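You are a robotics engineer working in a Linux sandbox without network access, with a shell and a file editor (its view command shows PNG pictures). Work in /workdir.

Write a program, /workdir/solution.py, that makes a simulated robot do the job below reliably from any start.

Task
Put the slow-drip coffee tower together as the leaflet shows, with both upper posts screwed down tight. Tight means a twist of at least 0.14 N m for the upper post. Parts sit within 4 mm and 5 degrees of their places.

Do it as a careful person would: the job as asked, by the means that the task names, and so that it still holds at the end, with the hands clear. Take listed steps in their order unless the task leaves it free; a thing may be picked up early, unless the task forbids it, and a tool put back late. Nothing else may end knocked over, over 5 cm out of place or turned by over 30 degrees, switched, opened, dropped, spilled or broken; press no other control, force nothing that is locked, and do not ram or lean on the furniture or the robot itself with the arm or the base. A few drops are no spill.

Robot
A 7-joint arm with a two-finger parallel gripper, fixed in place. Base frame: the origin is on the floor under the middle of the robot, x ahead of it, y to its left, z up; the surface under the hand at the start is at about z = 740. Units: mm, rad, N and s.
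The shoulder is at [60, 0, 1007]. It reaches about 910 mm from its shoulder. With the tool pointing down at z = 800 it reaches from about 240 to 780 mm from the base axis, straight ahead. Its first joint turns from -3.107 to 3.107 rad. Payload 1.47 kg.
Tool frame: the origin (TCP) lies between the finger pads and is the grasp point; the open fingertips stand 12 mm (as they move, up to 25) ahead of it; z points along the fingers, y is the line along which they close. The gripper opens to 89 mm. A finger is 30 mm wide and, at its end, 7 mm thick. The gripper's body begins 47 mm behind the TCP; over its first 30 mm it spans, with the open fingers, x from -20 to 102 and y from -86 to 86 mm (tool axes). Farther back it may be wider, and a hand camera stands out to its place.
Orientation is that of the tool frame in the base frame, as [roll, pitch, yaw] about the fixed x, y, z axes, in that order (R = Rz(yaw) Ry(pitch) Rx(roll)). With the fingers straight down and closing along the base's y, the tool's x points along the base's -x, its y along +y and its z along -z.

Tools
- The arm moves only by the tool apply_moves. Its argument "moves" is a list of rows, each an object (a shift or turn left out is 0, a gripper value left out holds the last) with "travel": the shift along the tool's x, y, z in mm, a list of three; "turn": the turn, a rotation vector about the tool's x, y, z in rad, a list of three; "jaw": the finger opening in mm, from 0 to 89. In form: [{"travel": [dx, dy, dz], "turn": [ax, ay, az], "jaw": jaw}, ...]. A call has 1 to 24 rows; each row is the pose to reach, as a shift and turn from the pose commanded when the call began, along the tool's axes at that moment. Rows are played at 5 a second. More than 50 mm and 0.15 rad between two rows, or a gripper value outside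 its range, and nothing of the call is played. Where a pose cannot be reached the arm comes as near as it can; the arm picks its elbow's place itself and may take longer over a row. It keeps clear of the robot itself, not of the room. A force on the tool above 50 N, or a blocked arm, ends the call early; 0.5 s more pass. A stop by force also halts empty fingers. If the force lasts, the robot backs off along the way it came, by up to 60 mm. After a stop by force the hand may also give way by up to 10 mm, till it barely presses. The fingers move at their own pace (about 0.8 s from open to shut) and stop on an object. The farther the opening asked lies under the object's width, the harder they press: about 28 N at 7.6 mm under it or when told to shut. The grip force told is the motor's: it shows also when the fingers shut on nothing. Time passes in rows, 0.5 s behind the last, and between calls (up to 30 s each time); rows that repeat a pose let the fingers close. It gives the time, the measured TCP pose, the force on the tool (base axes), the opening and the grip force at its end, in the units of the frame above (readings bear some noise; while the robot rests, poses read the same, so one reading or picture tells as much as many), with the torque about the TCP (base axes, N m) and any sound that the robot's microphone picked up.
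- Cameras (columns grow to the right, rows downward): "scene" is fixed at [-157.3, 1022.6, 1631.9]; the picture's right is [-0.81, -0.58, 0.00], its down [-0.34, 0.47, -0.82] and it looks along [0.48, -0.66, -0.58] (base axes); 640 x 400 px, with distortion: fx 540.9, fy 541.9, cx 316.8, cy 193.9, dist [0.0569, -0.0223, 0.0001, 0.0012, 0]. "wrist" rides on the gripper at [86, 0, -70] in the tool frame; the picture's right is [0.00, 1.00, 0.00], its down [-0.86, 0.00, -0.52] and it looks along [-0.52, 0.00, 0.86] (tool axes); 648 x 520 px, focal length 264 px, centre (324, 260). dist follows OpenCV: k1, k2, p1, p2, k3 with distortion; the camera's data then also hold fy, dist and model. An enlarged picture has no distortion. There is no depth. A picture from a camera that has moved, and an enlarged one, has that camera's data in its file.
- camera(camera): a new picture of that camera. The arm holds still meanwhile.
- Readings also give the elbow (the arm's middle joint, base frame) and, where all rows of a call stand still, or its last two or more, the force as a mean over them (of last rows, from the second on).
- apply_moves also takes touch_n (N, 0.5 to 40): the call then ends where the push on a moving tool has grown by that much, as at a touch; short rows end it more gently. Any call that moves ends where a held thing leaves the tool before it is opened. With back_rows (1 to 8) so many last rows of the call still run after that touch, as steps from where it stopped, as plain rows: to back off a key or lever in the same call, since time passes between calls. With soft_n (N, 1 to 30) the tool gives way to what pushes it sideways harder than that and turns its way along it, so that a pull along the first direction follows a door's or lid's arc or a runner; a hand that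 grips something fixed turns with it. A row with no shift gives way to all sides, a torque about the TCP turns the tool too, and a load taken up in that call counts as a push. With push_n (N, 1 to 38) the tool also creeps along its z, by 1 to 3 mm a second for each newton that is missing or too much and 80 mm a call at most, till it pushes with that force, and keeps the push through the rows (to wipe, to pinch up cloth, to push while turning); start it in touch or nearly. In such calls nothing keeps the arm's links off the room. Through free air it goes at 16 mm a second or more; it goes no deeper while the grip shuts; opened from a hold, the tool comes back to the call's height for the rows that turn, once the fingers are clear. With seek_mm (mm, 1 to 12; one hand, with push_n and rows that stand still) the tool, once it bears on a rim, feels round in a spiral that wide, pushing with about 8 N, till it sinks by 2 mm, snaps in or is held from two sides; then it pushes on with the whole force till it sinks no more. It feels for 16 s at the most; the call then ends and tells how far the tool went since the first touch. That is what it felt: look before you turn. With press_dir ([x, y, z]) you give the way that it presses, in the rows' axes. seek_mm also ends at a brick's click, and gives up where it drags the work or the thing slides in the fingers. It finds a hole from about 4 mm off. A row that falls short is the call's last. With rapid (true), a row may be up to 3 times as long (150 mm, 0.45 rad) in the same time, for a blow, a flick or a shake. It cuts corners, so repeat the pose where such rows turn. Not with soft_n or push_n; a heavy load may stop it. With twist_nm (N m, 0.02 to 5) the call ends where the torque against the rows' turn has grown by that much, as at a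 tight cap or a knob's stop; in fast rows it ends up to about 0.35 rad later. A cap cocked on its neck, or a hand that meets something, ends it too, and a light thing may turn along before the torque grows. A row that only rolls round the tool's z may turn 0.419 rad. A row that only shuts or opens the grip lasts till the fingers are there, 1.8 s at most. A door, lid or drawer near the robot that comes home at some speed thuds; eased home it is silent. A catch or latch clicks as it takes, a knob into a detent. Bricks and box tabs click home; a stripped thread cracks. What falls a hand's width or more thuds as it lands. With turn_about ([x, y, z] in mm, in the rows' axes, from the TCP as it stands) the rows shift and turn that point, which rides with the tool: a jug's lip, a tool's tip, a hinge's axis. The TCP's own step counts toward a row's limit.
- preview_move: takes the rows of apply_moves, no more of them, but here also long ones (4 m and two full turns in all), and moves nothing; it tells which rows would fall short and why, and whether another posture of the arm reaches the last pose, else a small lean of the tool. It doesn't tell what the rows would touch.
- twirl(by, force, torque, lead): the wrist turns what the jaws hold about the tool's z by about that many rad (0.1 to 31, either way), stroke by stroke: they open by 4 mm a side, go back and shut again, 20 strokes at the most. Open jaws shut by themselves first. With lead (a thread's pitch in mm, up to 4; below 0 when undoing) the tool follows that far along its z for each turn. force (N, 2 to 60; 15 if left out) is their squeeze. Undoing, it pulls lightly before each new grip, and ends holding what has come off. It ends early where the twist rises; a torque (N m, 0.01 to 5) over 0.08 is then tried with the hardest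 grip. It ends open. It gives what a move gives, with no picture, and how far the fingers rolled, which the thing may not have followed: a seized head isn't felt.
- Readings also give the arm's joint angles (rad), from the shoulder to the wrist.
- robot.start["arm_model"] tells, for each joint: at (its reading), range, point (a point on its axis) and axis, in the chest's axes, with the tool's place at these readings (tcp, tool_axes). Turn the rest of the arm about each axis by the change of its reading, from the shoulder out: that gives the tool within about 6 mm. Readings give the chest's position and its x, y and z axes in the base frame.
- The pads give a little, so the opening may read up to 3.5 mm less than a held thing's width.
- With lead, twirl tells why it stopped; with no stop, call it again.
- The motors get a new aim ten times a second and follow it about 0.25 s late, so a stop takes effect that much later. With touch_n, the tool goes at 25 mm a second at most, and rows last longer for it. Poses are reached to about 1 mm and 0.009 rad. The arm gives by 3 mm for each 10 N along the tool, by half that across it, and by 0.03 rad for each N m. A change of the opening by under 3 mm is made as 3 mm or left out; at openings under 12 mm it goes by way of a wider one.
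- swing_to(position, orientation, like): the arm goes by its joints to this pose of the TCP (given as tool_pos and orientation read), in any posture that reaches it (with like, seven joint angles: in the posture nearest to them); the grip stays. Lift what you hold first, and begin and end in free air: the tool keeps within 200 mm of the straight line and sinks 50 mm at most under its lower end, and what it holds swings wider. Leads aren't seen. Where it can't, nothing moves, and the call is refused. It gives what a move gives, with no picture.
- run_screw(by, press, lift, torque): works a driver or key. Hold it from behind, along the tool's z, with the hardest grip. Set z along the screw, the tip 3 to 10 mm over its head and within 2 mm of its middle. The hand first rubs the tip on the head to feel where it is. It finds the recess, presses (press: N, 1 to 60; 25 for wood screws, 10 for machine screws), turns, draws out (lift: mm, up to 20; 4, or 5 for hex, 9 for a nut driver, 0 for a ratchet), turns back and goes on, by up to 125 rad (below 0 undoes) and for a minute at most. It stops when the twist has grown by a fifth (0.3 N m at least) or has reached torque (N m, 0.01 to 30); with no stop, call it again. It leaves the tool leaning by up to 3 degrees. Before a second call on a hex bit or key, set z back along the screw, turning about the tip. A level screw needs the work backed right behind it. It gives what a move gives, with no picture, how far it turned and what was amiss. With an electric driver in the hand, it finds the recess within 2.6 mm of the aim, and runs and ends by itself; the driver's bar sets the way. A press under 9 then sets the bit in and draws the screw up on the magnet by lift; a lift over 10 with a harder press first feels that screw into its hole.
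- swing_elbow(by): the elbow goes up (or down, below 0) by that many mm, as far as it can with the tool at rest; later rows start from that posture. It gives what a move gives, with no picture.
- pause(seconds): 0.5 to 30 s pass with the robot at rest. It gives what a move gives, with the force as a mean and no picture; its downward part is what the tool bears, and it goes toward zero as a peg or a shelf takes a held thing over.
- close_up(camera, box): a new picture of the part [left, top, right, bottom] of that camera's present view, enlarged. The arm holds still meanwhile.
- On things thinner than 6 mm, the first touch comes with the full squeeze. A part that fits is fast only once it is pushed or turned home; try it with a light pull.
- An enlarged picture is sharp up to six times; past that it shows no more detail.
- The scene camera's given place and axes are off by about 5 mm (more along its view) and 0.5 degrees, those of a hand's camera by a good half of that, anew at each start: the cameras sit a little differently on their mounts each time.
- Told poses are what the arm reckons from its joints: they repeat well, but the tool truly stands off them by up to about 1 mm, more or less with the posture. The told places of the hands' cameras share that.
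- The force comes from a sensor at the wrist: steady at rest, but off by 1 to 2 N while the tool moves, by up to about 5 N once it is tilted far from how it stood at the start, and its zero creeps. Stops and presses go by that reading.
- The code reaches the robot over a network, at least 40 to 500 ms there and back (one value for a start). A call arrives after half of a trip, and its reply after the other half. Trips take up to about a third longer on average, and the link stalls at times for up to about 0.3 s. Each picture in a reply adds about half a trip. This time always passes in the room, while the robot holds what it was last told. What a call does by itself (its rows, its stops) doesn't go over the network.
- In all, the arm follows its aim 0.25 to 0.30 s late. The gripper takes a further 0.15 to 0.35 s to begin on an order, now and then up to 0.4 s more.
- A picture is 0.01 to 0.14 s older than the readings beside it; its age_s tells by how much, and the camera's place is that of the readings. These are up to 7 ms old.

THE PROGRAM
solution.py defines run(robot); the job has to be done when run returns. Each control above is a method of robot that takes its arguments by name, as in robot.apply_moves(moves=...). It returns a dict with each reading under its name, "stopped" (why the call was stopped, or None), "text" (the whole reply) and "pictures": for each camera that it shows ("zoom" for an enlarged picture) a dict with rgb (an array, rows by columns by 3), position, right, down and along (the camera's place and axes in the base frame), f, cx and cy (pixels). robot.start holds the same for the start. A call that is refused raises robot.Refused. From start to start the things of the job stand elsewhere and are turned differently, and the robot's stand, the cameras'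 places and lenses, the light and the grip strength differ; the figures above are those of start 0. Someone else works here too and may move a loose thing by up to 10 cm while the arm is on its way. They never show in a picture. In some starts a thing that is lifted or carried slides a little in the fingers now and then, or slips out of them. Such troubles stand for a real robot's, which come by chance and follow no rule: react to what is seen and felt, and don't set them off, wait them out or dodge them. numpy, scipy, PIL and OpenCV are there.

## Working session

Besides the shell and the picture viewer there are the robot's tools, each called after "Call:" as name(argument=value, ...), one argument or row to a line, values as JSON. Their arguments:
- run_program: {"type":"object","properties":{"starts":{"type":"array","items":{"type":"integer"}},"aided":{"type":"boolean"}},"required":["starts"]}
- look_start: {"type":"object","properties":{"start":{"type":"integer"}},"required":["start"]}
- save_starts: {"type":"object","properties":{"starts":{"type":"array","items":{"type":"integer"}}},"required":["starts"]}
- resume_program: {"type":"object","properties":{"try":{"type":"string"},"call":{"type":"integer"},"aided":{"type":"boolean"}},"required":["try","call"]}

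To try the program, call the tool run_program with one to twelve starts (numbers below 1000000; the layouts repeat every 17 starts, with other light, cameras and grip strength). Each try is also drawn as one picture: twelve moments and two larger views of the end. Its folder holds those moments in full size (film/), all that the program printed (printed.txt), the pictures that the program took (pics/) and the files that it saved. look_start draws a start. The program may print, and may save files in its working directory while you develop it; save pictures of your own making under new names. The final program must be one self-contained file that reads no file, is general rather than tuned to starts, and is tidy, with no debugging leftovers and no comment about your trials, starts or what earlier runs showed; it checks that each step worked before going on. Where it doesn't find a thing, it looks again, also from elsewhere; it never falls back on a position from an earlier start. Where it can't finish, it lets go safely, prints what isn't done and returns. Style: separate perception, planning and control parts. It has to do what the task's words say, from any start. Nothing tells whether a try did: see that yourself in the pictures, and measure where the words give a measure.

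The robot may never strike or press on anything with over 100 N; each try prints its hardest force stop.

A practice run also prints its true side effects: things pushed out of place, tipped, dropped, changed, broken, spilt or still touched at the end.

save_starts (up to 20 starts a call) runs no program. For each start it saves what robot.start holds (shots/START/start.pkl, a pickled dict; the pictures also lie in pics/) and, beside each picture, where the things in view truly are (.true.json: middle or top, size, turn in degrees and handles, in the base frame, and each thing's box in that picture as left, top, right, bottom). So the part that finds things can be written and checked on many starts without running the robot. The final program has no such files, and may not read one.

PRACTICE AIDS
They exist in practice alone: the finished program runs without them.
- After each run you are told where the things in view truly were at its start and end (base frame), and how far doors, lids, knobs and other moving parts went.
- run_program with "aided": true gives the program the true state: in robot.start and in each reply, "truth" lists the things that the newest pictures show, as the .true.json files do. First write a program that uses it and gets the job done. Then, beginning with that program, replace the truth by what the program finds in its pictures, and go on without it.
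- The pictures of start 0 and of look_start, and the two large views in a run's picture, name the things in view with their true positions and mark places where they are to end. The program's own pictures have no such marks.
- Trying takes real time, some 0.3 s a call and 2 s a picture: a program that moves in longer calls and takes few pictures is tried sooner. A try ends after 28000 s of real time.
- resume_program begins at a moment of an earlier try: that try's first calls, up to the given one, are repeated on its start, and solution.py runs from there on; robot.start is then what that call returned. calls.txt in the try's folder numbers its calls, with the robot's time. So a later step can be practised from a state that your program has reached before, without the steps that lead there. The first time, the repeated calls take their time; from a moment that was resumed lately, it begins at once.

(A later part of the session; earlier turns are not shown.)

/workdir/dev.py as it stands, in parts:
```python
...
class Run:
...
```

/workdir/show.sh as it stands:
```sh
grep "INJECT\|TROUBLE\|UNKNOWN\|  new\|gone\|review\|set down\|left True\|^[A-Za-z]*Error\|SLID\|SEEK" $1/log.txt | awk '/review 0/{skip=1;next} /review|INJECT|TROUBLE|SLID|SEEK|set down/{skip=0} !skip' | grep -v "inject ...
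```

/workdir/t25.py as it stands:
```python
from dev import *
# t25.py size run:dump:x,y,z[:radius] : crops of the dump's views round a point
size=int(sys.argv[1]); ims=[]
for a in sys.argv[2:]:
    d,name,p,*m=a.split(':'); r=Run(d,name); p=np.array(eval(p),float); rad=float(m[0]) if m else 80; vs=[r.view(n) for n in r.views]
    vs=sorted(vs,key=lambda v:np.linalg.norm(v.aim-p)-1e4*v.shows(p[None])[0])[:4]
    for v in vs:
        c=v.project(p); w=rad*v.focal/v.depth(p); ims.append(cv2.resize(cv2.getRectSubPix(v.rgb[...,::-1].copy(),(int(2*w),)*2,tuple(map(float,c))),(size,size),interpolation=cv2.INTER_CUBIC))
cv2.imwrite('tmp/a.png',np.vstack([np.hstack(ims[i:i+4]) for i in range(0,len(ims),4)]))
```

Call:
run_program(
  starts=[200,201,202,203,204,205,206,207,208,209,210,211],
  aided=true,
)

```text
start 200: the program ran to its end; ended at 1839 s after 848 calls; force stops 0; side effects: none; picture: runs/024_start200/film.png
truly, at the start (base frame, mm): tower base middle [385.0, 467.0, 793.0], turned -40.0 degrees; drip server middle [-79.0, 609.0, 762.0], turned -136.0 degrees; server funnel middle [104.0, 588.0, 759.0], turned -150.0 degrees; grounds cylinder middle [167.0, 663.0, 786.0], turned -45.0 degrees; drip spreader middle [6.0, 699.0, 759.0], turned 153.0 degrees; drip valve middle [178.0, 553.0, 769.0], turned -45.0 degrees; water globe middle [227.0, 603.0, 790.0], turned -45.0 degrees; globe lid middle [101.0, 460.0, 759.0], turned 131.0 degrees; post finial middle [60.0, 798.0, 752.0], turned 94.0 degrees; tower shelf middle [219.0, 714.0, 762.0], turned -45.0 degrees; drip server middle [411.0, 198.0, 772.0], turned 35.0 degrees; server funnel middle [493.0, 139.0, 759.0], turned -45.0 degrees; grounds cylinder middle [631.0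, 50.0, 774.0], turned -88.0 degrees; drip spreader middle [553.0, 79.0, 763.0], turned -45.0 degrees; drip valve middle [379.0, 267.0, 757.0], turned 137.0 degrees; water globe middle [532.0, 299.0, 790.0], turned -45.0 degrees
truly, at the end (base frame, mm): tower base middle [385.0, 467.0, 793.0], turned -40.0 degrees; drip server middle [350.0, 497.0, 774.0], turned -139.0 degrees; server funnel middle [419.0, 438.0, 799.0], turned -173.0 degrees; grounds cylinder middle [420.0, 439.0, 851.0], turned -5.0 degrees; drip spreader middle [352.0, 497.0, 886.0], turned 111.0 degrees; drip valve middle [352.0, 497.0, 927.0], turned -59.0 degrees; water globe middle [352.0, 497.0, 966.0], turned -53.0 degrees; globe lid middle [352.0, 498.0, 1007.0], turned 144.0 degrees; post finial middle [302.0, 537.0, 938.0], turned 70.0 degrees; tower shelf middle [385.0, 467.0, 829.0], turned -40.0 degrees; drip server middle [420.0, 438.0, 774.0], turned 36.0 degrees; server funnel middle [350.0, 497.0, 799.0], turned -8.0 degrees; grounds cylinder middle [351.0, 497.0, 851.0], turned 7.0 degrees; drip spreader middle [420.0, 440.0, 886.0], turned -11.0 degrees; drip valve middle [420.0, 439.0, 927.0], turned 143.0 degrees; water globe middle [420.0, 440.0, 966.0], turned -21.0 degrees
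The tower is complete.
4 troubles

start 201: the program ran to its end; ended at 2001 s after 942 calls; force stops 0; side effects: none; picture: runs/024_start201/film.png
truly, at the start (base frame, mm): tower base middle [481.0, -17.0, 793.0], turned -149.0 degrees; drip server middle [298.0, 208.0, 769.0], turned -80.0 degrees; server funnel middle [347.0, 300.0, 759.0], turned -90.0 degrees; grounds cylinder middle [487.0, 300.0, 786.0], turned -90.0 degrees; drip spreader middle [505.0, 468.0, 753.0], turned -118.0 degrees; drip valve middle [294.0, 357.0, 757.0], turned 159.0 degrees; water globe middle [487.0, 215.0, 790.0], turned -90.0 degrees; globe lid middle [417.0, 300.0, 764.0], turned -90.0 degrees; post finial middle [364.0, 458.0, 752.0], turned 136.0 degrees; tower shelf middle [560.0, 300.0, 762.0], turned -90.0 degrees; drip server middle [335.0, -194.0, 772.0], turned 125.0 degrees; server funnel middle [347.0, -300.0, 759.0], turned -90.0 degrees; grounds cylinder middle [481.0, -336.0, 784.0], turned 92.0 degrees; drip spreader middle [418.0, -369.0, 763.0], turned 142.0 degrees; drip valve middle [425.0, -251.0, 767.0], turned 153.0 degrees; water globe middle [445.0, -181.0, 784.0], turned -146.0 degrees
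truly, at the end (base frame, mm): tower base middle [480.0, -16.0, 793.0], turned -149.0 degrees; drip server middle [520.0, 6.0, 774.0], turned -154.0 degrees; server funnel middle [520.0, 6.0, 799.0], turned -77.0 degrees; grounds cylinder middle [520.0, 6.0, 851.0], turned -124.0 degrees; drip spreader middle [521.0, 6.0, 886.0], turned -55.0 degrees; drip valve middle [520.0, 6.0, 927.0], turned 99.0 degrees; water globe middle [520.0, 6.0, 966.0], turned -114.0 degrees; globe lid middle [520.0, 6.0, 1007.0], turned 26.0 degrees; post finial middle [573.0, 38.0, 938.0], turned 145.0 degrees; tower shelf middle [481.0, -17.0, 922.0], turned -150.0 degrees; drip server middle [441.0, -38.0, 774.0], turned 171.0 degrees; server funnel middle [442.0, -37.0, 799.0], turned -53.0 degrees; grounds cylinder middle [442.0, -40.0, 851.0], turned -173.0 degrees; drip spreader middle [442.0, -40.0, 886.0], turned -176.0 degrees; drip valve middle [441.0, -39.0, 927.0], turned -131.0 degrees; water globe middle [441.0, -39.0, 966.0], turned -117.0 degrees
The tower is complete.
7 troubles

start 202: the program ran to its end; ended at 2160 s after 1026 calls; force stops 0; side effects: none; picture: runs/024_start202/film.png
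truly, at the start (base frame, mm): tower base middle [395.0, 423.0, 793.0], turned 74.0 degrees; drip server middle [116.0, 506.0, 772.0], turned 14.0 degrees; server funnel middle [-28.0, 551.0, 749.0], turned -65.0 degrees; grounds cylinder middle [184.0, 682.0, 775.0], turned -157.0 degrees; drip spreader middle [43.0, 630.0, 763.0], turned 99.0 degrees; drip valve middle [171.0, 466.0, 767.0], turned -2.0 degrees; water globe middle [274.0, 571.0, 790.0], turned -42.0 degrees; globe lid middle [164.0, 577.0, 764.0], turned -42.0 degrees; post finial middle [97.0, 715.0, 752.0], turned 101.0 degrees; tower shelf middle [261.0, 683.0, 762.0], turned -43.0 degrees; drip server middle [409.0, 189.0, 769.0], turned 130.0 degrees; server funnel middle [560.0, 125.0, 759.0], turned 128.0 degrees; grounds cylinder middle [627.0, 203.0, 786.0], turned -45.0 degrees; drip spreader middle [766.0, 106.0, 753.0], turned -24.0 degrees; drip valve middle [515.0, 309.0, 757.0], turned -168.0 degrees; water globe middle [567.0, 263.0, 790.0], turned -45.0 degrees
truly, at the end (base frame, mm): tower base middle [396.0, 423.0, 793.0], turned 74.0 degrees; drip server middle [408.0, 467.0, 774.0], turned -66.0 degrees; server funnel middle [408.0, 467.0, 799.0], turned -94.0 degrees; grounds cylinder middle [407.0, 466.0, 851.0], turned 77.0 degrees; drip spreader middle [384.0, 381.0, 886.0], turned 55.0 degrees; drip valve middle [409.0, 467.0, 927.0], turned -19.0 degrees; water globe middle [409.0, 468.0, 966.0], turned -66.0 degrees; globe lid middle [384.0, 381.0, 1007.0], turned -66.0 degrees; post finial middle [425.0, 527.0, 938.0], turned -16.0 degrees; tower shelf middle [396.0, 423.0, 922.0], turned -106.0 degrees; drip server middle [385.0, 379.0, 774.0], turned -140.0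 degrees; server funnel middle [385.0, 379.0, 799.0], turned 59.0 degrees; grounds cylinder middle [384.0, 380.0, 851.0], turned 24.0 degrees; drip spreader middle [407.0, 467.0, 886.0], turned -11.0 degrees; drip valve middle [384.0, 381.0, 927.0], turned -108.0 degrees; water globe middle [384.0, 381.0, 966.0], turned -25.0 degrees
The tower is complete.
7 troubles

start 203: the program ran to its end; ended at 1740 s after 861 calls; force stops 0; side effects: none; picture: runs/024_start203/film.png
truly, at the start (base frame, mm): tower base middle [418.0, 403.0, 793.0], turned -138.0 degrees; drip server middle [223.0, 425.0, 772.0], turned 96.0 degrees; server funnel middle [122.0, 472.0, 759.0], turned -125.0 degrees; grounds cylinder middle [238.0, 592.0, 786.0], turned -45.0 degrees; drip spreader middle [31.0, 587.0, 758.0], turned -15.0 degrees; drip valve middle [236.0, 512.0, 767.0], turned -140.0 degrees; water globe middle [298.0, 532.0, 790.0], turned -45.0 degrees; globe lid middle [189.0, 542.0, 764.0], turned -45.0 degrees; post finial middle [174.0, 606.0, 762.0], turned 149.0 degrees; tower shelf middle [290.0, 644.0, 762.0], turned -45.0 degrees; drip server middle [462.0, 110.0, 769.0], turned -180.0 degrees; server funnel middle [637.0, 60.0, 759.0], turned -70.0 degrees; grounds cylinder middle [602.0, 137.0, 784.0], turned 127.0 degrees; drip spreader middle [752.0, 59.0, 760.0], turned 89.0 degrees; drip valve middle [454.0, 217.0, 757.0], turned -179.0 degrees; water globe middle [608.0, 233.0, 790.0], turned -45.0 degrees
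truly, at the end (base frame, mm): tower base middle [418.0, 402.0, 793.0], turned -138.0 degrees; drip server middle [384.0, 373.0, 774.0], turned 74.0 degrees; server funnel middle [385.0, 373.0, 799.0], turned -146.0 degrees; grounds cylinder middle [385.0, 372.0, 851.0], turned -85.0 degrees; drip spreader middle [385.0, 372.0, 886.0], turned -59.0 degrees; drip valve middle [453.0, 432.0, 927.0], turned -155.0 degrees; water globe middle [386.0, 372.0, 966.0], turned -60.0 degrees; globe lid middle [387.0, 373.0, 1007.0], turned -38.0 degrees; post finial middle [338.0, 331.0, 938.0], turned 122.0 degrees; tower shelf middle [418.0, 402.0, 829.0], turned -138.0 degrees; drip server middle [452.0, 432.0, 774.0], turned -138.0 degrees; server funnel middle [452.0, 432.0, 799.0], turned -1.0 degrees; grounds cylinder middle [452.0, 433.0, 851.0], turned -169.0 degrees; drip spreader middle [452.0, 433.0, 886.0], turned -159.0 degrees; drip valve middle [386.0, 372.0, 927.0], turned 91.0 degrees; water globe middle [453.0, 432.0, 966.0], turned -23.0 degrees
The tower is complete.
3 troubles

start 204: the program ran to its end; ended at 2183 s after 899 calls; force stops 0; side effects: none; picture: runs/024_start204/film.png
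truly, at the start (base frame, mm): tower base middle [522.0, 74.0, 793.0], turned -152.0 degrees; drip server middle [369.0, 248.0, 772.0], turned 34.0 degrees; server funnel middle [365.0, 435.0, 759.0], turned -154.0 degrees; grounds cylinder middle [537.0, 350.0, 786.0], turned -90.0 degrees; drip spreader middle [518.0, 515.0, 753.0], turned -4.0 degrees; drip valve middle [444.0, 293.0, 767.0], turned 88.0 degrees; water globe middle [537.0, 265.0, 790.0], turned -90.0 degrees; globe lid middle [467.0, 350.0, 764.0], turned -90.0 degrees; post finial middle [416.0, 524.0, 752.0], turned 2.0 degrees; tower shelf middle [610.0, 350.0, 762.0], turned -90.0 degrees; drip server middle [370.0, -129.0, 772.0], turned 178.0 degrees; server funnel middle [396.0, -221.0, 759.0], turned 73.0 degrees; grounds cylinder middle [497.0, -412.0, 774.0], turned -32.0 degrees; drip spreader middle [414.0, -403.0, 753.0], turned -67.0 degrees; drip valve middle [428.0, -83.0, 757.0], turned -33.0 degrees; water globe middle [499.0, -94.0, 766.0], turned 63.0 degrees
truly, at the end (base frame, mm): tower base middle [523.0, 74.0, 793.0], turned -152.0 degrees; drip server middle [561.0, 94.0, 774.0], turned -26.0 degrees; server funnel middle [561.0, 93.0, 799.0], turned 161.0 degrees; grounds cylinder middle [484.0, 53.0, 851.0], turned -119.0 degrees; drip spreader middle [564.0, 95.0, 886.0], turned -17.0 degrees; drip valve middle [562.0, 94.0, 927.0], turned 75.0 degrees; water globe middle [563.0, 94.0, 966.0], turned 121.0 degrees; globe lid middle [484.0, 51.0, 1007.0], turned -127.0 degrees; post finial middle [618.0, 124.0, 938.0], turned 69.0 degrees; tower shelf middle [523.0, 74.0, 829.0], turned -152.0 degrees; drip server middle [484.0, 52.0, 774.0], turned -151.0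 degrees; server funnel middle [483.0, 52.0, 799.0], turned 103.0 degrees; grounds cylinder middle [563.0, 95.0, 851.0], turned 1.0 degrees; drip spreader middle [484.0, 53.0, 886.0], turned -34.0 degrees; drip valve middle [483.0, 52.0, 927.0], turned -12.0 degrees; water globe middle [483.0, 51.0, 966.0], turned 22.0 degrees
The tower is complete.
5 troubles

start 205: the program ran to its end; ended at 2170 s after 978 calls; force stops 0; side effects: none; picture: runs/024_start205/film.png
truly, at the start (base frame, mm): tower base middle [411.0, 456.0, 793.0], turned 42.0 degrees; drip server middle [52.0, 479.0, 762.0], turned -136.0 degrees; server funnel middle [-83.0, 655.0, 749.0], turned 11.0 degrees; grounds cylinder middle [167.0, 663.0, 786.0], turned -45.0 degrees; drip spreader middle [34.0, 590.0, 763.0], turned -3.0 degrees; drip valve middle [143.0, 554.0, 767.0], turned -89.0 degrees; water globe middle [227.0, 603.0, 790.0], turned -45.0 degrees; globe lid middle [-49.0, 576.0, 754.0], turned 124.0 degrees; post finial middle [12.0, 725.0, 749.0], turned -2.0 degrees; tower shelf middle [219.0, 714.0, 762.0], turned -45.0 degrees; drip server middle [433.0, 200.0, 772.0], turned -45.0 degrees; server funnel middle [493.0, 139.0, 759.0], turned -45.0 degrees; grounds cylinder middle [626.0, 39.0, 774.0], turned -77.0 degrees; drip spreader middle [577.0, 94.0, 763.0], turned -128.0 degrees; drip valve middle [402.0, 251.0, 757.0], turned -153.0 degrees; water globe middle [532.0, 299.0, 790.0], turned -45.0 degrees
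truly, at the end (base frame, mm): tower base middle [411.0, 455.0, 793.0], turned 42.0 degrees; drip server middle [445.0, 486.0, 774.0], turned -152.0 degrees; server funnel middle [445.0, 486.0, 799.0], turned -16.0 degrees; grounds cylinder middle [379.0, 425.0, 851.0], turned -76.0 degrees; drip spreader middle [379.0, 426.0, 886.0], turned -35.0 degrees; drip valve middle [445.0, 486.0, 927.0], turned -101.0 degrees; water globe middle [445.0, 486.0, 966.0], turned -63.0 degrees; globe lid middle [446.0, 487.0, 1007.0], turned 61.0 degrees; post finial middle [491.0, 528.0, 938.0], turned 137.0 degrees; tower shelf middle [411.0, 455.0, 922.0], turned -138.0 degrees; drip server middle [378.0, 425.0, 774.0], turned 28.0 degrees; server funnel middle [379.0, 425.0, 799.0], turned -14.0 degrees; grounds cylinder middle [445.0, 485.0, 851.0], turned -17.0 degrees; drip spreader middle [446.0, 485.0, 886.0], turned -84.0 degrees; drip valve middle [377.0, 425.0, 927.0], turned 43.0 degrees; water globe middle [377.0, 425.0, 966.0], turned -17.0 degrees
The tower is complete.
5 troubles

start 206: the program ran to its end; ended at 1898 s after 875 calls; force stops 0; side effects: none; picture: runs/024_start206/film.png
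truly, at the start (base frame, mm): tower base middle [607.0, 177.0, 793.0], turned -27.0 degrees; drip server middle [490.0, 377.0, 772.0], turned -76.0 degrees; server funnel middle [475.0, 461.0, 759.0], turned -157.0 degrees; grounds cylinder middle [637.0, 450.0, 786.0], turned -90.0 degrees; drip spreader middle [594.0, 634.0, 753.0], turned -81.0 degrees; drip valve middle [567.0, 413.0, 767.0], turned -75.0 degrees; water globe middle [637.0, 365.0, 790.0], turned -90.0 degrees; globe lid middle [443.0, 574.0, 755.0], turned 1.0 degrees; post finial middle [554.0, 490.0, 762.0], turned 22.0 degrees; tower shelf middle [710.0, 450.0, 762.0], turned -90.0 degrees; drip server middle [497.0, -65.0, 772.0], turned -90.0 degrees; server funnel middle [497.0, -150.0, 759.0], turned -90.0 degrees; grounds cylinder middle [637.0, -150.0, 786.0], turned -90.0 degrees; drip spreader middle [497.0, -235.0, 763.0], turned -90.0 degrees; drip valve middle [624.0, -87.0, 767.0], turned -81.0 degrees; water globe middle [623.0, 28.0, 774.0], turned 174.0 degrees
truly, at the end (base frame, mm): tower base middle [607.0, 176.0, 793.0], turned -27.0 degrees; drip server middle [567.0, 196.0, 774.0], turned -150.0 degrees; server funnel middle [567.0, 196.0, 799.0], turned 177.0 degrees; grounds cylinder middle [648.0, 156.0, 851.0], turned -133.0 degrees; drip spreader middle [567.0, 196.0, 886.0], turned -103.0 degrees; drip valve middle [565.0, 196.0, 927.0], turned 114.0 degrees; water globe middle [564.0, 196.0, 966.0], turned -146.0 degrees; globe lid middle [564.0, 196.0, 1007.0], turned -25.0 degrees; post finial middle [511.0, 225.0, 938.0], turned 5.0 degrees; tower shelf middle [606.0, 176.0, 922.0], turned 153.0 degrees; drip server middle [648.0, 156.0, 774.0], turned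 -52.0 degrees; server funnel middle [648.0, 156.0, 799.0], turned -56.0 degrees; grounds cylinder middle [566.0, 196.0, 851.0], turned 36.0 degrees; drip spreader middle [649.0, 156.0, 886.0], turned -38.0 degrees; drip valve middle [646.0, 156.0, 927.0], turned -51.0 degrees; water globe middle [646.0, 156.0, 966.0], turned 143.0 degrees
The tower is complete.
5 troubles

start 207: the program ran to its end; ended at 2290 s after 979 calls; force stops 0; side effects: none; picture: runs/024_start207/film.png
truly, at the start (base frame, mm): tower base middle [520.0, 134.0, 793.0], turned 11.0 degrees; drip server middle [341.0, 309.0, 768.0], turned -98.0 degrees; server funnel middle [457.0, 378.0, 759.0], turned 109.0 degrees; grounds cylinder middle [537.0, 400.0, 786.0], turned -90.0 degrees; drip spreader middle [490.0, 507.0, 763.0], turned -165.0 degrees; drip valve middle [312.0, 382.0, 757.0], turned 88.0 degrees; water globe middle [537.0, 315.0, 790.0], turned -90.0 degrees; globe lid middle [335.0, 540.0, 754.0], turned -136.0 degrees; post finial middle [503.0, 574.0, 752.0], turned 102.0 degrees; tower shelf middle [610.0, 400.0, 762.0], turned -90.0 degrees; drip server middle [374.0, -60.0, 770.0], turned 154.0 degrees; server funnel middle [414.0, -373.0, 749.0], turned 156.0 degrees; grounds cylinder middle [403.0, -204.0, 784.0], turned 38.0 degrees; drip spreader middle [450.0, -285.0, 763.0], turned 41.0 degrees; drip valve middle [558.0, -12.0, 757.0], turned -70.0 degrees; water globe middle [537.0, -115.0, 790.0], turned -90.0 degrees
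truly, at the end (base frame, mm): tower base middle [520.0, 134.0, 793.0], turned 11.0 degrees; drip server middle [565.0, 143.0, 774.0], turned -49.0 degrees; server funnel middle [477.0, 125.0, 799.0], turned 135.0 degrees; grounds cylinder middle [478.0, 125.0, 851.0], turned -124.0 degrees; drip spreader middle [478.0, 125.0, 886.0], turned 172.0 degrees; drip valve middle [566.0, 142.0, 927.0], turned 60.0 degrees; water globe middle [476.0, 124.0, 966.0], turned -96.0 degrees; globe lid middle [567.0, 142.0, 1007.0], turned -123.0 degrees; post finial middle [414.0, 113.0, 938.0], turned -137.0 degrees; tower shelf middle [521.0, 133.0, 829.0], turned -169.0 degrees; drip server middle [477.0, 125.0, 774.0], turned -94.0 degrees; server funnel middle [566.0, 143.0, 799.0], turned 59.0 degrees; grounds cylinder middle [566.0, 142.0, 851.0], turned 107.0 degrees; drip spreader middle [567.0, 143.0, 886.0], turned 6.0 degrees; drip valve middle [476.0, 124.0, 927.0], turned 74.0 degrees; water globe middle [566.0, 142.0, 966.0], turned -66.0 degrees
The tower is complete.
6 troubles

start 208: the program ran to its end; ended at 2990 s after 1211 calls; force stops 0; side effects: none; picture: runs/024_start208/film.png
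truly, at the start (base frame, mm): tower base middle [487.0, 326.0, 793.0], turned -132.0 degrees; drip server middle [136.0, 384.0, 762.0], turned -177.0 degrees; server funnel middle [64.0, 463.0, 749.0], turned 163.0 degrees; grounds cylinder middle [244.0, 585.0, 786.0], turned -47.0 degrees; drip spreader middle [59.0, 651.0, 753.0], turned -135.0 degrees; drip valve middle [6.0, 506.0, 757.0], turned 62.0 degrees; water globe middle [302.0, 524.0, 790.0], turned -47.0 degrees; globe lid middle [197.0, 516.0, 764.0], turned 135.0 degrees; post finial middle [96.0, 550.0, 762.0], turned 25.0 degrees; tower shelf middle [297.0, 635.0, 762.0], turned -47.0 degrees; drip server middle [470.0, 149.0, 772.0], turned 165.0 degrees; server funnel middle [595.0, 37.0, 759.0], turned -139.0 degrees; grounds cylinder middle [662.0, 168.0, 786.0], turned -45.0 degrees; drip spreader middle [762.0, 68.0, 759.0], turned 152.0 degrees; drip valve middle [587.0, 161.0, 767.0], turned 57.0 degrees; water globe middle [602.0, 228.0, 790.0], turned -45.0 degrees
truly, at the end (base frame, mm): tower base middle [487.0, 326.0, 793.0], turned -132.0 degrees; drip server middle [517.0, 360.0, 774.0], turned 153.0 degrees; server funnel middle [517.0, 360.0, 799.0], turned 178.0 degrees; grounds cylinder middle [519.0, 361.0, 851.0], turned -116.0 degrees; drip spreader middle [458.0, 294.0, 886.0], turned -162.0 degrees; drip valve middle [6.0, 506.0, 757.0], turned 62.0 degrees; water globe middle [302.0, 524.0, 790.0], turned -47.0 degrees; globe lid middle [197.0, 516.0, 764.0], turned 135.0 degrees; post finial middle [96.0, 550.0, 762.0], turned 25.0 degrees; tower shelf middle [297.0, 635.0, 762.0], turned -47.0 degrees; drip server middle [456.0, 293.0, 774.0], turned -175.0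 degrees; server funnel middle [456.0, 293.0, 799.0], turned -109.0 degrees; grounds cylinder middle [458.0, 294.0, 851.0], turned -8.0 degrees; drip spreader middle [760.0, 68.0, 759.0], turned 152.0 degrees; drip valve middle [587.0, 161.0, 767.0], turned 57.0 degrees; water globe middle [602.0, 228.0, 790.0], turned -45.0 degrees
                                                ^^^^^^^^^^^^^^^^^^^^^^^^^^^^^^^^^^^^^^^
RuntimeError: too many troubles

6 troubles

start 209: the program ran to its end; ended at 1995 s after 820 calls; force stops 0; side effects: none; picture: runs/024_start209/film.png
truly, at the start (base frame, mm): tower base middle [377.0, 433.0, 793.0], turned 38.0 degrees; drip server middle [13.0, 501.0, 762.0], turned -142.0 degrees; server funnel middle [92.0, 449.0, 749.0], turned 77.0 degrees; grounds cylinder middle [170.0, 671.0, 786.0], turned -42.0 degrees; drip spreader middle [0.0, 690.0, 760.0], turned 159.0 degrees; drip valve middle [147.0, 609.0, 767.0], turned -4.0 degrees; water globe middle [233.0, 614.0, 790.0], turned -42.0 degrees; globe lid middle [-43.0, 578.0, 754.0], turned -153.0 degrees; post finial middle [104.0, 664.0, 762.0], turned 140.0 degrees; tower shelf middle [218.0, 725.0, 762.0], turned -42.0 degrees; drip server middle [433.0, 200.0, 772.0], turned -45.0 degrees; server funnel middle [493.0, 139.0, 759.0], turned -45.0 degrees; grounds cylinder middle [752.0, 171.0, 774.0], turned 136.0 degrees; drip spreader middle [573.0, 55.0, 763.0], turned -30.0 degrees; drip valve middle [426.0, 279.0, 757.0], turned 5.0 degrees; water globe middle [456.0, 338.0, 766.0], turned 49.0 degrees
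truly, at the end (base frame, mm): tower base middle [377.0, 433.0, 793.0], turned 38.0 degrees; drip server middle [43.0, 496.0, 762.0], turned -141.0 degrees; server funnel middle [92.0, 449.0, 749.0], turned 77.0 degrees; grounds cylinder middle [170.0, 671.0, 786.0], turned -42.0 degrees; drip spreader middle [0.0, 690.0, 760.0], turned 159.0 degrees; drip valve middle [147.0, 609.0, 767.0], turned -4.0 degrees; water globe middle [233.0, 614.0, 790.0], turned -42.0 degrees; globe lid middle [-43.0, 578.0, 754.0], turned -153.0 degrees; post finial middle [104.0, 664.0, 762.0], turned 140.0 degrees; tower shelf middle [218.0, 725.0, 762.0], turned -42.0 degrees; drip server middle [342.0, 405.0, 774.0], turned -15.0 degrees; server funnel middle [493.0, 140.0, 759.0], turned -45.0 degrees; grounds cylinder middle [752.0, 171.0, 774.0], turned 136.0 degrees; drip spreader middle [573.0, 55.0, 763.0], turned -30.0 degrees; drip valve middle [426.0, 279.0, 757.0], turned 5.0 degrees; water globe middle [456.0, 338.0, 766.0], turned 49.0 degrees
                                                ^^^^^^^^^^^^^^^^^^^^^^^^^^^^^^^^^^^^^^^
RuntimeError: too many troubles

5 troubles

start 210: the program ran to its end; ended at 3059 s after 1214 calls; force stops 0; side effects: none; picture: runs/024_start210/film.png
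truly, at the start (base frame, mm): tower base middle [455.0, 458.0, 793.0], turned 43.0 degrees; drip server middle [199.0, 504.0, 772.0], turned -45.0 degrees; server funnel middle [139.0, 564.0, 759.0], turned -45.0 degrees; grounds cylinder middle [238.0, 663.0, 786.0], turned -45.0 degrees; drip spreader middle [119.0, 647.0, 763.0], turned -146.0 degrees; drip valve middle [130.0, 465.0, 757.0], turned -96.0 degrees; water globe middle [396.0, 520.0, 766.0], turned -171.0 degrees; globe lid middle [189.0, 613.0, 764.0], turned -45.0 degrees; post finial middle [24.0, 664.0, 752.0], turned -65.0 degrees; tower shelf middle [290.0, 714.0, 762.0], turned -45.0 degrees; drip server middle [503.0, 200.0, 772.0], turned -45.0 degrees; server funnel middle [643.0, 92.0, 759.0], turned 16.0 degrees; grounds cylinder middle [662.0, 239.0, 786.0], turned -45.0 degrees; drip spreader middle [735.0, 65.0, 753.0], turned 33.0 degrees; drip valve middle [469.0, 265.0, 757.0], turned -22.0 degrees; water globe middle [602.0, 299.0, 790.0], turned -45.0 degrees
truly, at the end (base frame, mm): tower base middle [454.0, 457.0, 793.0], turned 42.0 degrees; drip server middle [421.0, 426.0, 774.0], turned -90.0 degrees; server funnel middle [420.0, 426.0, 799.0], turned -73.0 degrees; grounds cylinder middle [422.0, 428.0, 851.0], turned -71.0 degrees; drip spreader middle [422.0, 428.0, 886.0], turned 168.0 degrees; drip valve middle [421.0, 427.0, 927.0], turned -85.0 degrees; water globe middle [396.0, 520.0, 766.0], turned -171.0 degrees; globe lid middle [189.0, 613.0, 764.0], turned -45.0 degrees; post finial middle [24.0, 664.0, 752.0], turned -65.0 degrees; tower shelf middle [455.0, 457.0, 829.0], turned -138.0 degrees; drip server middle [487.0, 487.0, 774.0], turned -15.0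 degrees; server funnel middle [488.0, 488.0, 799.0], turned 48.0 degrees; grounds cylinder middle [488.0, 488.0, 851.0], turned 28.0 degrees; drip spreader middle [489.0, 489.0, 886.0], turned 48.0 degrees; drip valve middle [454.0, 448.0, 943.0], turned -23.0 degrees; water globe middle [602.0, 299.0, 790.0], turned -45.0 degrees
                                                ^^^^^^^^^^^^^^^^^^^^^^^^^^^^^^^^^^^^^^^
RuntimeError: too many troubles

7 troubles

start 211: the program ran to its end; ended at 2301 s after 1134 calls; force stops 0; side effects: none; picture: runs/024_start211/film.png
truly, at the start (base frame, mm): tower base middle [452.0, 143.0, 793.0], turned -28.0 degrees; drip server middle [291.0, 319.0, 768.0], turned -133.0 degrees; server funnel middle [400.0, 393.0, 759.0], turned 55.0 degrees; grounds cylinder middle [487.0, 400.0, 786.0], turned -90.0 degrees; drip spreader middle [412.0, 539.0, 760.0], turned 161.0 degrees; drip valve middle [417.0, 315.0, 769.0], turned -90.0 degrees; water globe middle [487.0, 315.0, 790.0], turned -90.0 degrees; globe lid middle [278.0, 453.0, 754.0], turned -112.0 degrees; post finial middle [357.0, 573.0, 752.0], turned -79.0 degrees; tower shelf middle [560.0, 400.0, 762.0], turned -90.0 degrees; drip server middle [316.0, -58.0, 769.0], turned -37.0 degrees; server funnel middle [347.0, -200.0, 759.0], turned -90.0 degrees; grounds cylinder middle [421.0, -170.0, 771.0], turned 76.0 degrees; drip spreader middle [351.0, -329.0, 763.0], turned 91.0 degrees; drip valve middle [391.0, -123.0, 762.0], turned 60.0 degrees; water globe middle [400.0, -78.0, 784.0], turned 100.0 degrees
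truly, at the end (base frame, mm): tower base middle [453.0, 143.0, 793.0], turned -28.0 degrees; drip server middle [414.0, 165.0, 774.0], turned -123.0 degrees; server funnel middle [492.0, 122.0, 799.0], turned 28.0 degrees; grounds cylinder middle [493.0, 122.0, 851.0], turned -122.0 degrees; drip spreader middle [493.0, 123.0, 886.0], turned 105.0 degrees; drip valve middle [493.0, 122.0, 927.0], turned -117.0 degrees; water globe middle [494.0, 122.0, 966.0], turned -107.0 degrees; globe lid middle [494.0, 122.0, 1007.0], turned -101.0 degrees; post finial middle [358.0, 194.0, 938.0], turned 5.0 degrees; tower shelf middle [452.0, 143.0, 829.0], turned 152.0 degrees; drip server middle [493.0, 122.0, 774.0], turned 110.0 degrees; server funnel middle [414.0, 166.0, 799.0], turned -57.0 degrees; grounds cylinder middle [412.0, 164.0, 851.0], turned -145.0 degrees; drip spreader middle [412.0, 165.0, 886.0], turned 172.0 degrees; drip valve middle [413.0, 164.0, 927.0], turned -36.0 degrees; water globe middle [413.0, 164.0, 966.0], turned 35.0 degrees
The tower is complete.
4 troubles
```

```bash
cd /workdir; cat runs/024_*/log.txt | grep -c INJECT; for s in 208 209 210; do echo == $s; bash show.sh runs/024_start$s | grep -v "^ if len"; done; cat runs/024_*/log.txt | grep -o "carried.*" | shuf -n 12 | tr '\n' ';'
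```

```text
39
== 208
[523] TROUBLE a move was stopped (stopped in row 9: the held thing left the tool; the commanded pose is now th
[543] new funnel [229.2 457.6 768.6] tilt 33.3 score 0.68
[1109] SLID 110 d [-0.5 -0.39 3.77] [-0. -0.1 0. ] score 0.74
[1157] TROUBLE a move was stopped (stopped in row 2: the held thing left the tool; the commanded pose is now t
[1189] new spreader [760.7 66.7 758.3] tilt 31.2 score 0.48
[1246] verify [119, 120, 121, 122] spreader [760.7 66.7 758.3] tilt 31.2 score 0.48 -> gone
[1322] review 5 views 123-134 missing ['spreader']
[1322] UNKNOWN drip spreader [760.0, 68.0, 759.0] 152.0 31
[1511] review 6 views 135-166 missing ['spreader']
[1511] UNKNOWN drip spreader [760.0, 68.0, 759.0] 152.0 31
[1600] review 7 views 167-178 missing ['spreader']
[1600] UNKNOWN drip spreader [760.0, 68.0, 759.0] 152.0 31
[1685] TROUBLE no spreader is to be found [458. 293.9 945.4] 23.4
[1710] review 9 views 186-189 missing ['spreader']
[1710] UNKNOWN drip spreader [760.0, 68.0, 759.0] 152.0 31
[1787] review 10 views 190-201 missing ['spreader']
[1787] UNKNOWN drip spreader [760.0, 68.0, 759.0] 152.0 31
[1976] new spreader [761.9 70.9 751.1] tilt 144.3 score 0.42
[1976] UNKNOWN drip spreader [760.0, 68.0, 759.0] 152.0 31
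[2060] verify [234, 235, 236, 237] spreader [761.9 70.9 751.1] tilt 144.3 score 0.42 -> gone
[2146] review 12 views 238-249 missing ['spreader']
[2146] UNKNOWN drip spreader [760.0, 68.0, 759.0] 152.0 31
[2146] TROUBLE no spreader is to be found [ 0.8 575. 1055. ] 23.4
[2245] new spreader [231.4 826.3 763.7] tilt 58.5 score 0.40
[2245] UNKNOWN drip spreader [760.0, 68.0, 759.0] 152.0 31
[2301] verify [262, 263, 264, 265] spreader [231.4 826.3 763.7] tilt 58.5 score 0.40 -> gone
[2492] review 15 views 266-297 missing ['spreader']
[2492] UNKNOWN drip spreader [760.0, 68.0, 759.0] 152.0 31
[2580] review 16 views 298-309 missing ['spreader']
[2580] UNKNOWN drip spreader [760.0, 68.0, 759.0] 152.0 31
[2580] TROUBLE no spreader is to be found [ 1.2 574.4 1054.3] 23.4
[2678] new spreader [284. 780.8 759.9] tilt 57.9 score 0.56
[2678] UNKNOWN drip spreader [760.0, 68.0, 759.0] 152.0 31
[2713] verify [322, 323, 324, 325] spreader [284. 780.8 759.9] tilt 57.9 score 0.56 -> gone
[2902] review 19 views 326-357 missing ['spreader']
[2902] UNKNOWN drip spreader [760.0, 68.0, 759.0] 152.0 31
[2990] review 20 views 358-369 missing ['spreader']
[2990] UNKNOWN drip spreader [760.0, 68.0, 759.0] 152.0 31
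[2990] TROUBLE no spreader is to be found [ 0.7 574.8 1054.2] 23.4
RuntimeError: too many troubles
== 209
[375] TROUBLE a server is not where it was [ 12. 502.1 825.6] 65.5
[399] review 2 views 45-48 missing ['server']
[399] gone server [ 12.8 502.3 761.5] tilt 0.0 score 0.00
[399] UNKNOWN drip server [43.0, 496.0, 762.0] -141.0 0
[496] review 3 views 49-60 missing ['server']
[496] UNKNOWN drip server [43.0, 496.0, 762.0] -141.0 0
[710] review 4 views 61-92 missing ['server']
[710] UNKNOWN drip server [43.0, 496.0, 762.0] -141.0 0
[800] review 5 views 93-104 missing ['server']
[800] UNKNOWN drip server [43.0, 496.0, 762.0] -141.0 0
[800] TROUBLE no server is to be found [ 89.1 629.4 1109.1] 65.5
[901] review 7 views 105-116 missing ['server']
[901] UNKNOWN drip server [43.0, 496.0, 762.0] -141.0 0
[1112] review 8 views 117-148 missing ['server']
[1112] UNKNOWN drip server [43.0, 496.0, 762.0] -141.0 0
[1198] review 9 views 149-160 missing ['server']
[1198] UNKNOWN drip server [43.0, 496.0, 762.0] -141.0 0
[1198] TROUBLE no server is to be found [ 89.7 629.2 1109.2] 65.5
[1299] review 11 views 161-172 missing ['server']
[1299] UNKNOWN drip server [43.0, 496.0, 762.0] -141.0 0
[1503] review 12 views 173-204 missing ['server']
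[1503] UNKNOWN drip server [43.0, 496.0, 762.0] -141.0 0
[1592] review 13 views 205-216 missing ['server']
[1592] UNKNOWN drip server [43.0, 496.0, 762.0] -141.0 0
[1592] TROUBLE no server is to be found [ 89.7 629.2 1109.5] 65.5
[1693] review 15 views 217-228 missing ['server']
[1693] UNKNOWN drip server [43.0, 496.0, 762.0] -141.0 0
[1905] review 16 views 229-260 missing ['server']
[1905] UNKNOWN drip server [43.0, 496.0, 762.0] -141.0 0
[1994] review 17 views 261-272 missing ['server']
[1994] UNKNOWN drip server [43.0, 496.0, 762.0] -141.0 0
[1994] TROUBLE no server is to be found [ 89.1 629.3 1108.8] 65.5
RuntimeError: too many troubles
== 210
[234] TROUBLE a server is not where it was [503. 199.6 836.3] 65.6
[262] new server [531.2 212.3 772.2] tilt 0.0 score 0.60
[262] gone server [503.2 199.7 772.2] tilt 0.0 score 0.00
[1121] INJECT spreader [679.3, 217.9, 897.8]
[1163] new spreader [694.2 184.5 762.8] tilt 0.0 score 0.71
[1325] INJECT valve [474.3, 440.0, 1061.0]
[1358] review 6 views 127-130 missing ['valve']
[1358] UNKNOWN drip valve [454.0, 448.0, 943.0] -23.0 0
[1447] review 7 views 131-142 missing ['valve']
[1447] UNKNOWN drip valve [454.0, 448.0, 943.0] -23.0 0
[1648] review 8 views 143-174 missing ['valve']
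[1648] UNKNOWN drip valve [454.0, 448.0, 943.0] -23.0 0
[1734] review 9 views 175-186 missing ['valve']
[1734] UNKNOWN drip valve [454.0, 448.0, 943.0] -23.0 0
[1806] TROUBLE no valve is to be found [421.5 427.1 988.1] 36.8
[1828] review 11 views 194-197 missing ['lid']
[1828] new valve [666.7 149.8 767.6] tilt 153.0 score 0.41
[1828] gone lid [612.7 189.1 763.8] tilt 0.0 score 0.79
[1828] UNKNOWN drip valve [454.0, 448.0, 943.0] -23.0 0
[1909] verify [198, 199, 200, 201] valve [666.7 149.8 767.6] tilt 153.0 score 0.41 -> gone
[2000] review 12 views 202-213 missing ['valve']
[2000] new lid [612.8 189. 763.8] tilt 0.0 score 0.79
[2000] UNKNOWN drip valve [454.0, 448.0, 943.0] -23.0 0
[2196] review 13 views 214-245 missing ['valve']
[2196] UNKNOWN drip valve [454.0, 448.0, 943.0] -23.0 0
[2283] review 14 views 246-257 missing ['valve']
[2283] UNKNOWN drip valve [454.0, 448.0, 943.0] -23.0 0
[2283] TROUBLE no valve is to be found [ 155.9 625.5 1108.2] 36.4
[2382] review 16 views 258-269 missing ['valve']
[2382] UNKNOWN drip valve [454.0, 448.0, 943.0] -23.0 0
[2579] review 17 views 270-301 missing ['valve']
[2579] UNKNOWN drip valve [454.0, 448.0, 943.0] -23.0 0
[2666] review 18 views 302-313 missing ['valve']
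[2666] UNKNOWN drip valve [454.0, 448.0, 943.0] -23.0 0
[2666] TROUBLE no valve is to be found [ 156.5 625.3 1108.7] 36.4
[2764] review 20 views 314-325 missing ['valve']
[2764] UNKNOWN drip valve [454.0, 448.0, 943.0] -23.0 0
[2967] review 21 views 326-357 missing ['valve']
[2967] UNKNOWN drip valve [454.0, 448.0, 943.0] -23.0 0
[3058] review 22 views 358-369 missing ['valve']
[3058] UNKNOWN drip valve [454.0, 448.0, 943.0] -23.0 0
[3058] TROUBLE no valve is to be found [ 156.3 625.5 1108.4] 36.4
RuntimeError: too many troubles
carried 53 left 128 z 869 3s;carried 263 left 120 z 863 5s;carried 0 left 180 z 828 0s;carried 106 left 125 z 870 3s;carried 230 left 92 z 878 14s;carried 262 left 96 z 886 6s;carried 0 left 264 z 806 0s;carried 0 left 186 z 798 0s;carried 158 left 202 z 843 3s;carried 271 left 98 z 851 8s;carried 222 left 121 z 862 6s;carried 226 left 112 z 861 5s;
```

```bash
cd /workdir && cat > t50.py <<'E'
from t45 import *
r=Run('024_start208','before3'); print(r.views)
E
ls runs/024_start208/*.pkl | tr '\n' ' ' | sed 's/runs.024_start208.//g'; grep -n "spreader" runs/024_start208/log.txt | head -14 | cut -c1-180; python3 t25.py 320 024_start208:before4:760,68,759:45 024_start209:before2:43,496,762:70 024_start210:before6:454,448,943:70
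```

```text
before0.pkl before10.pkl before11.pkl before12.pkl before14.pkl before15.pkl before16.pkl before18.pkl before19.pkl before2.pkl before20.pkl before4.pkl before5.pkl before6.pkl before7.pkl before9.pkl end.pkl survey.pkl trouble14.pkl trouble18.pkl trouble2.pkl trouble22.pkl trouble4.pkl trouble9.pkl 20:[140 47 c65]     new spreader [ 58.1 650.3 753.1] tilt 0.0 score 0.59
21:[140 47 c65]     new spreader [277.1 784.6 762.8] tilt 58.2 score 0.56
26:[140 47 c65]     UNKNOWN drip spreader [762.0, 68.0, 759.0] 152.0 27
31:[248 77 c105]     verify [32, 33, 34, 35] spreader [277.1 784.6 762.8] tilt 58.2 score 0.56 -> gone
32:[248 77 c105]     new spreader [763.2  67.8 758.9] tilt 27.7 score 0.53
35:[318 83 c136]     verify [36, 37, 38, 39] spreader [763.2  67.8 758.9] tilt 27.7 score 0.53 -> 0.62
140:[1125 146 c446] STEP spreader -45.0
141:[1125 154 c446]   take spreader [762.8  66.2 758.8] tilt 27.0 score 0.62 costs 3.7 0.9 2.0 foot [-24.56   0.    36.97] ax [ 0.71  0.   -0.71]
142:[1149 155 c456]     measure spreader [113, 114] d [0.02 1.38 0.45] [-0.3 -0.1  0.1] score 0.80
147:[1189 162 c477]     new spreader [760.7  66.7 758.3] tilt 31.2 score 0.48
149:[1246 179 c507]     verify [119, 120, 121, 122] spreader [760.7  66.7 758.3] tilt 31.2 score 0.48 -> gone
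150:[1322 229 c539] review 5 views 123-134 base [486.34 326.47 740.08] mount [-0.3  -0.75  2.25] missing ['spreader']
151:[1322 229 c539]     UNKNOWN drip spreader [760.0, 68.0, 759.0] 152.0 31
152:[1511 295 c625] review 6 views 135-166 base [486.09 326.74 739.68] mount [-0.3  -0.75  2.25] missing ['spreader']
```

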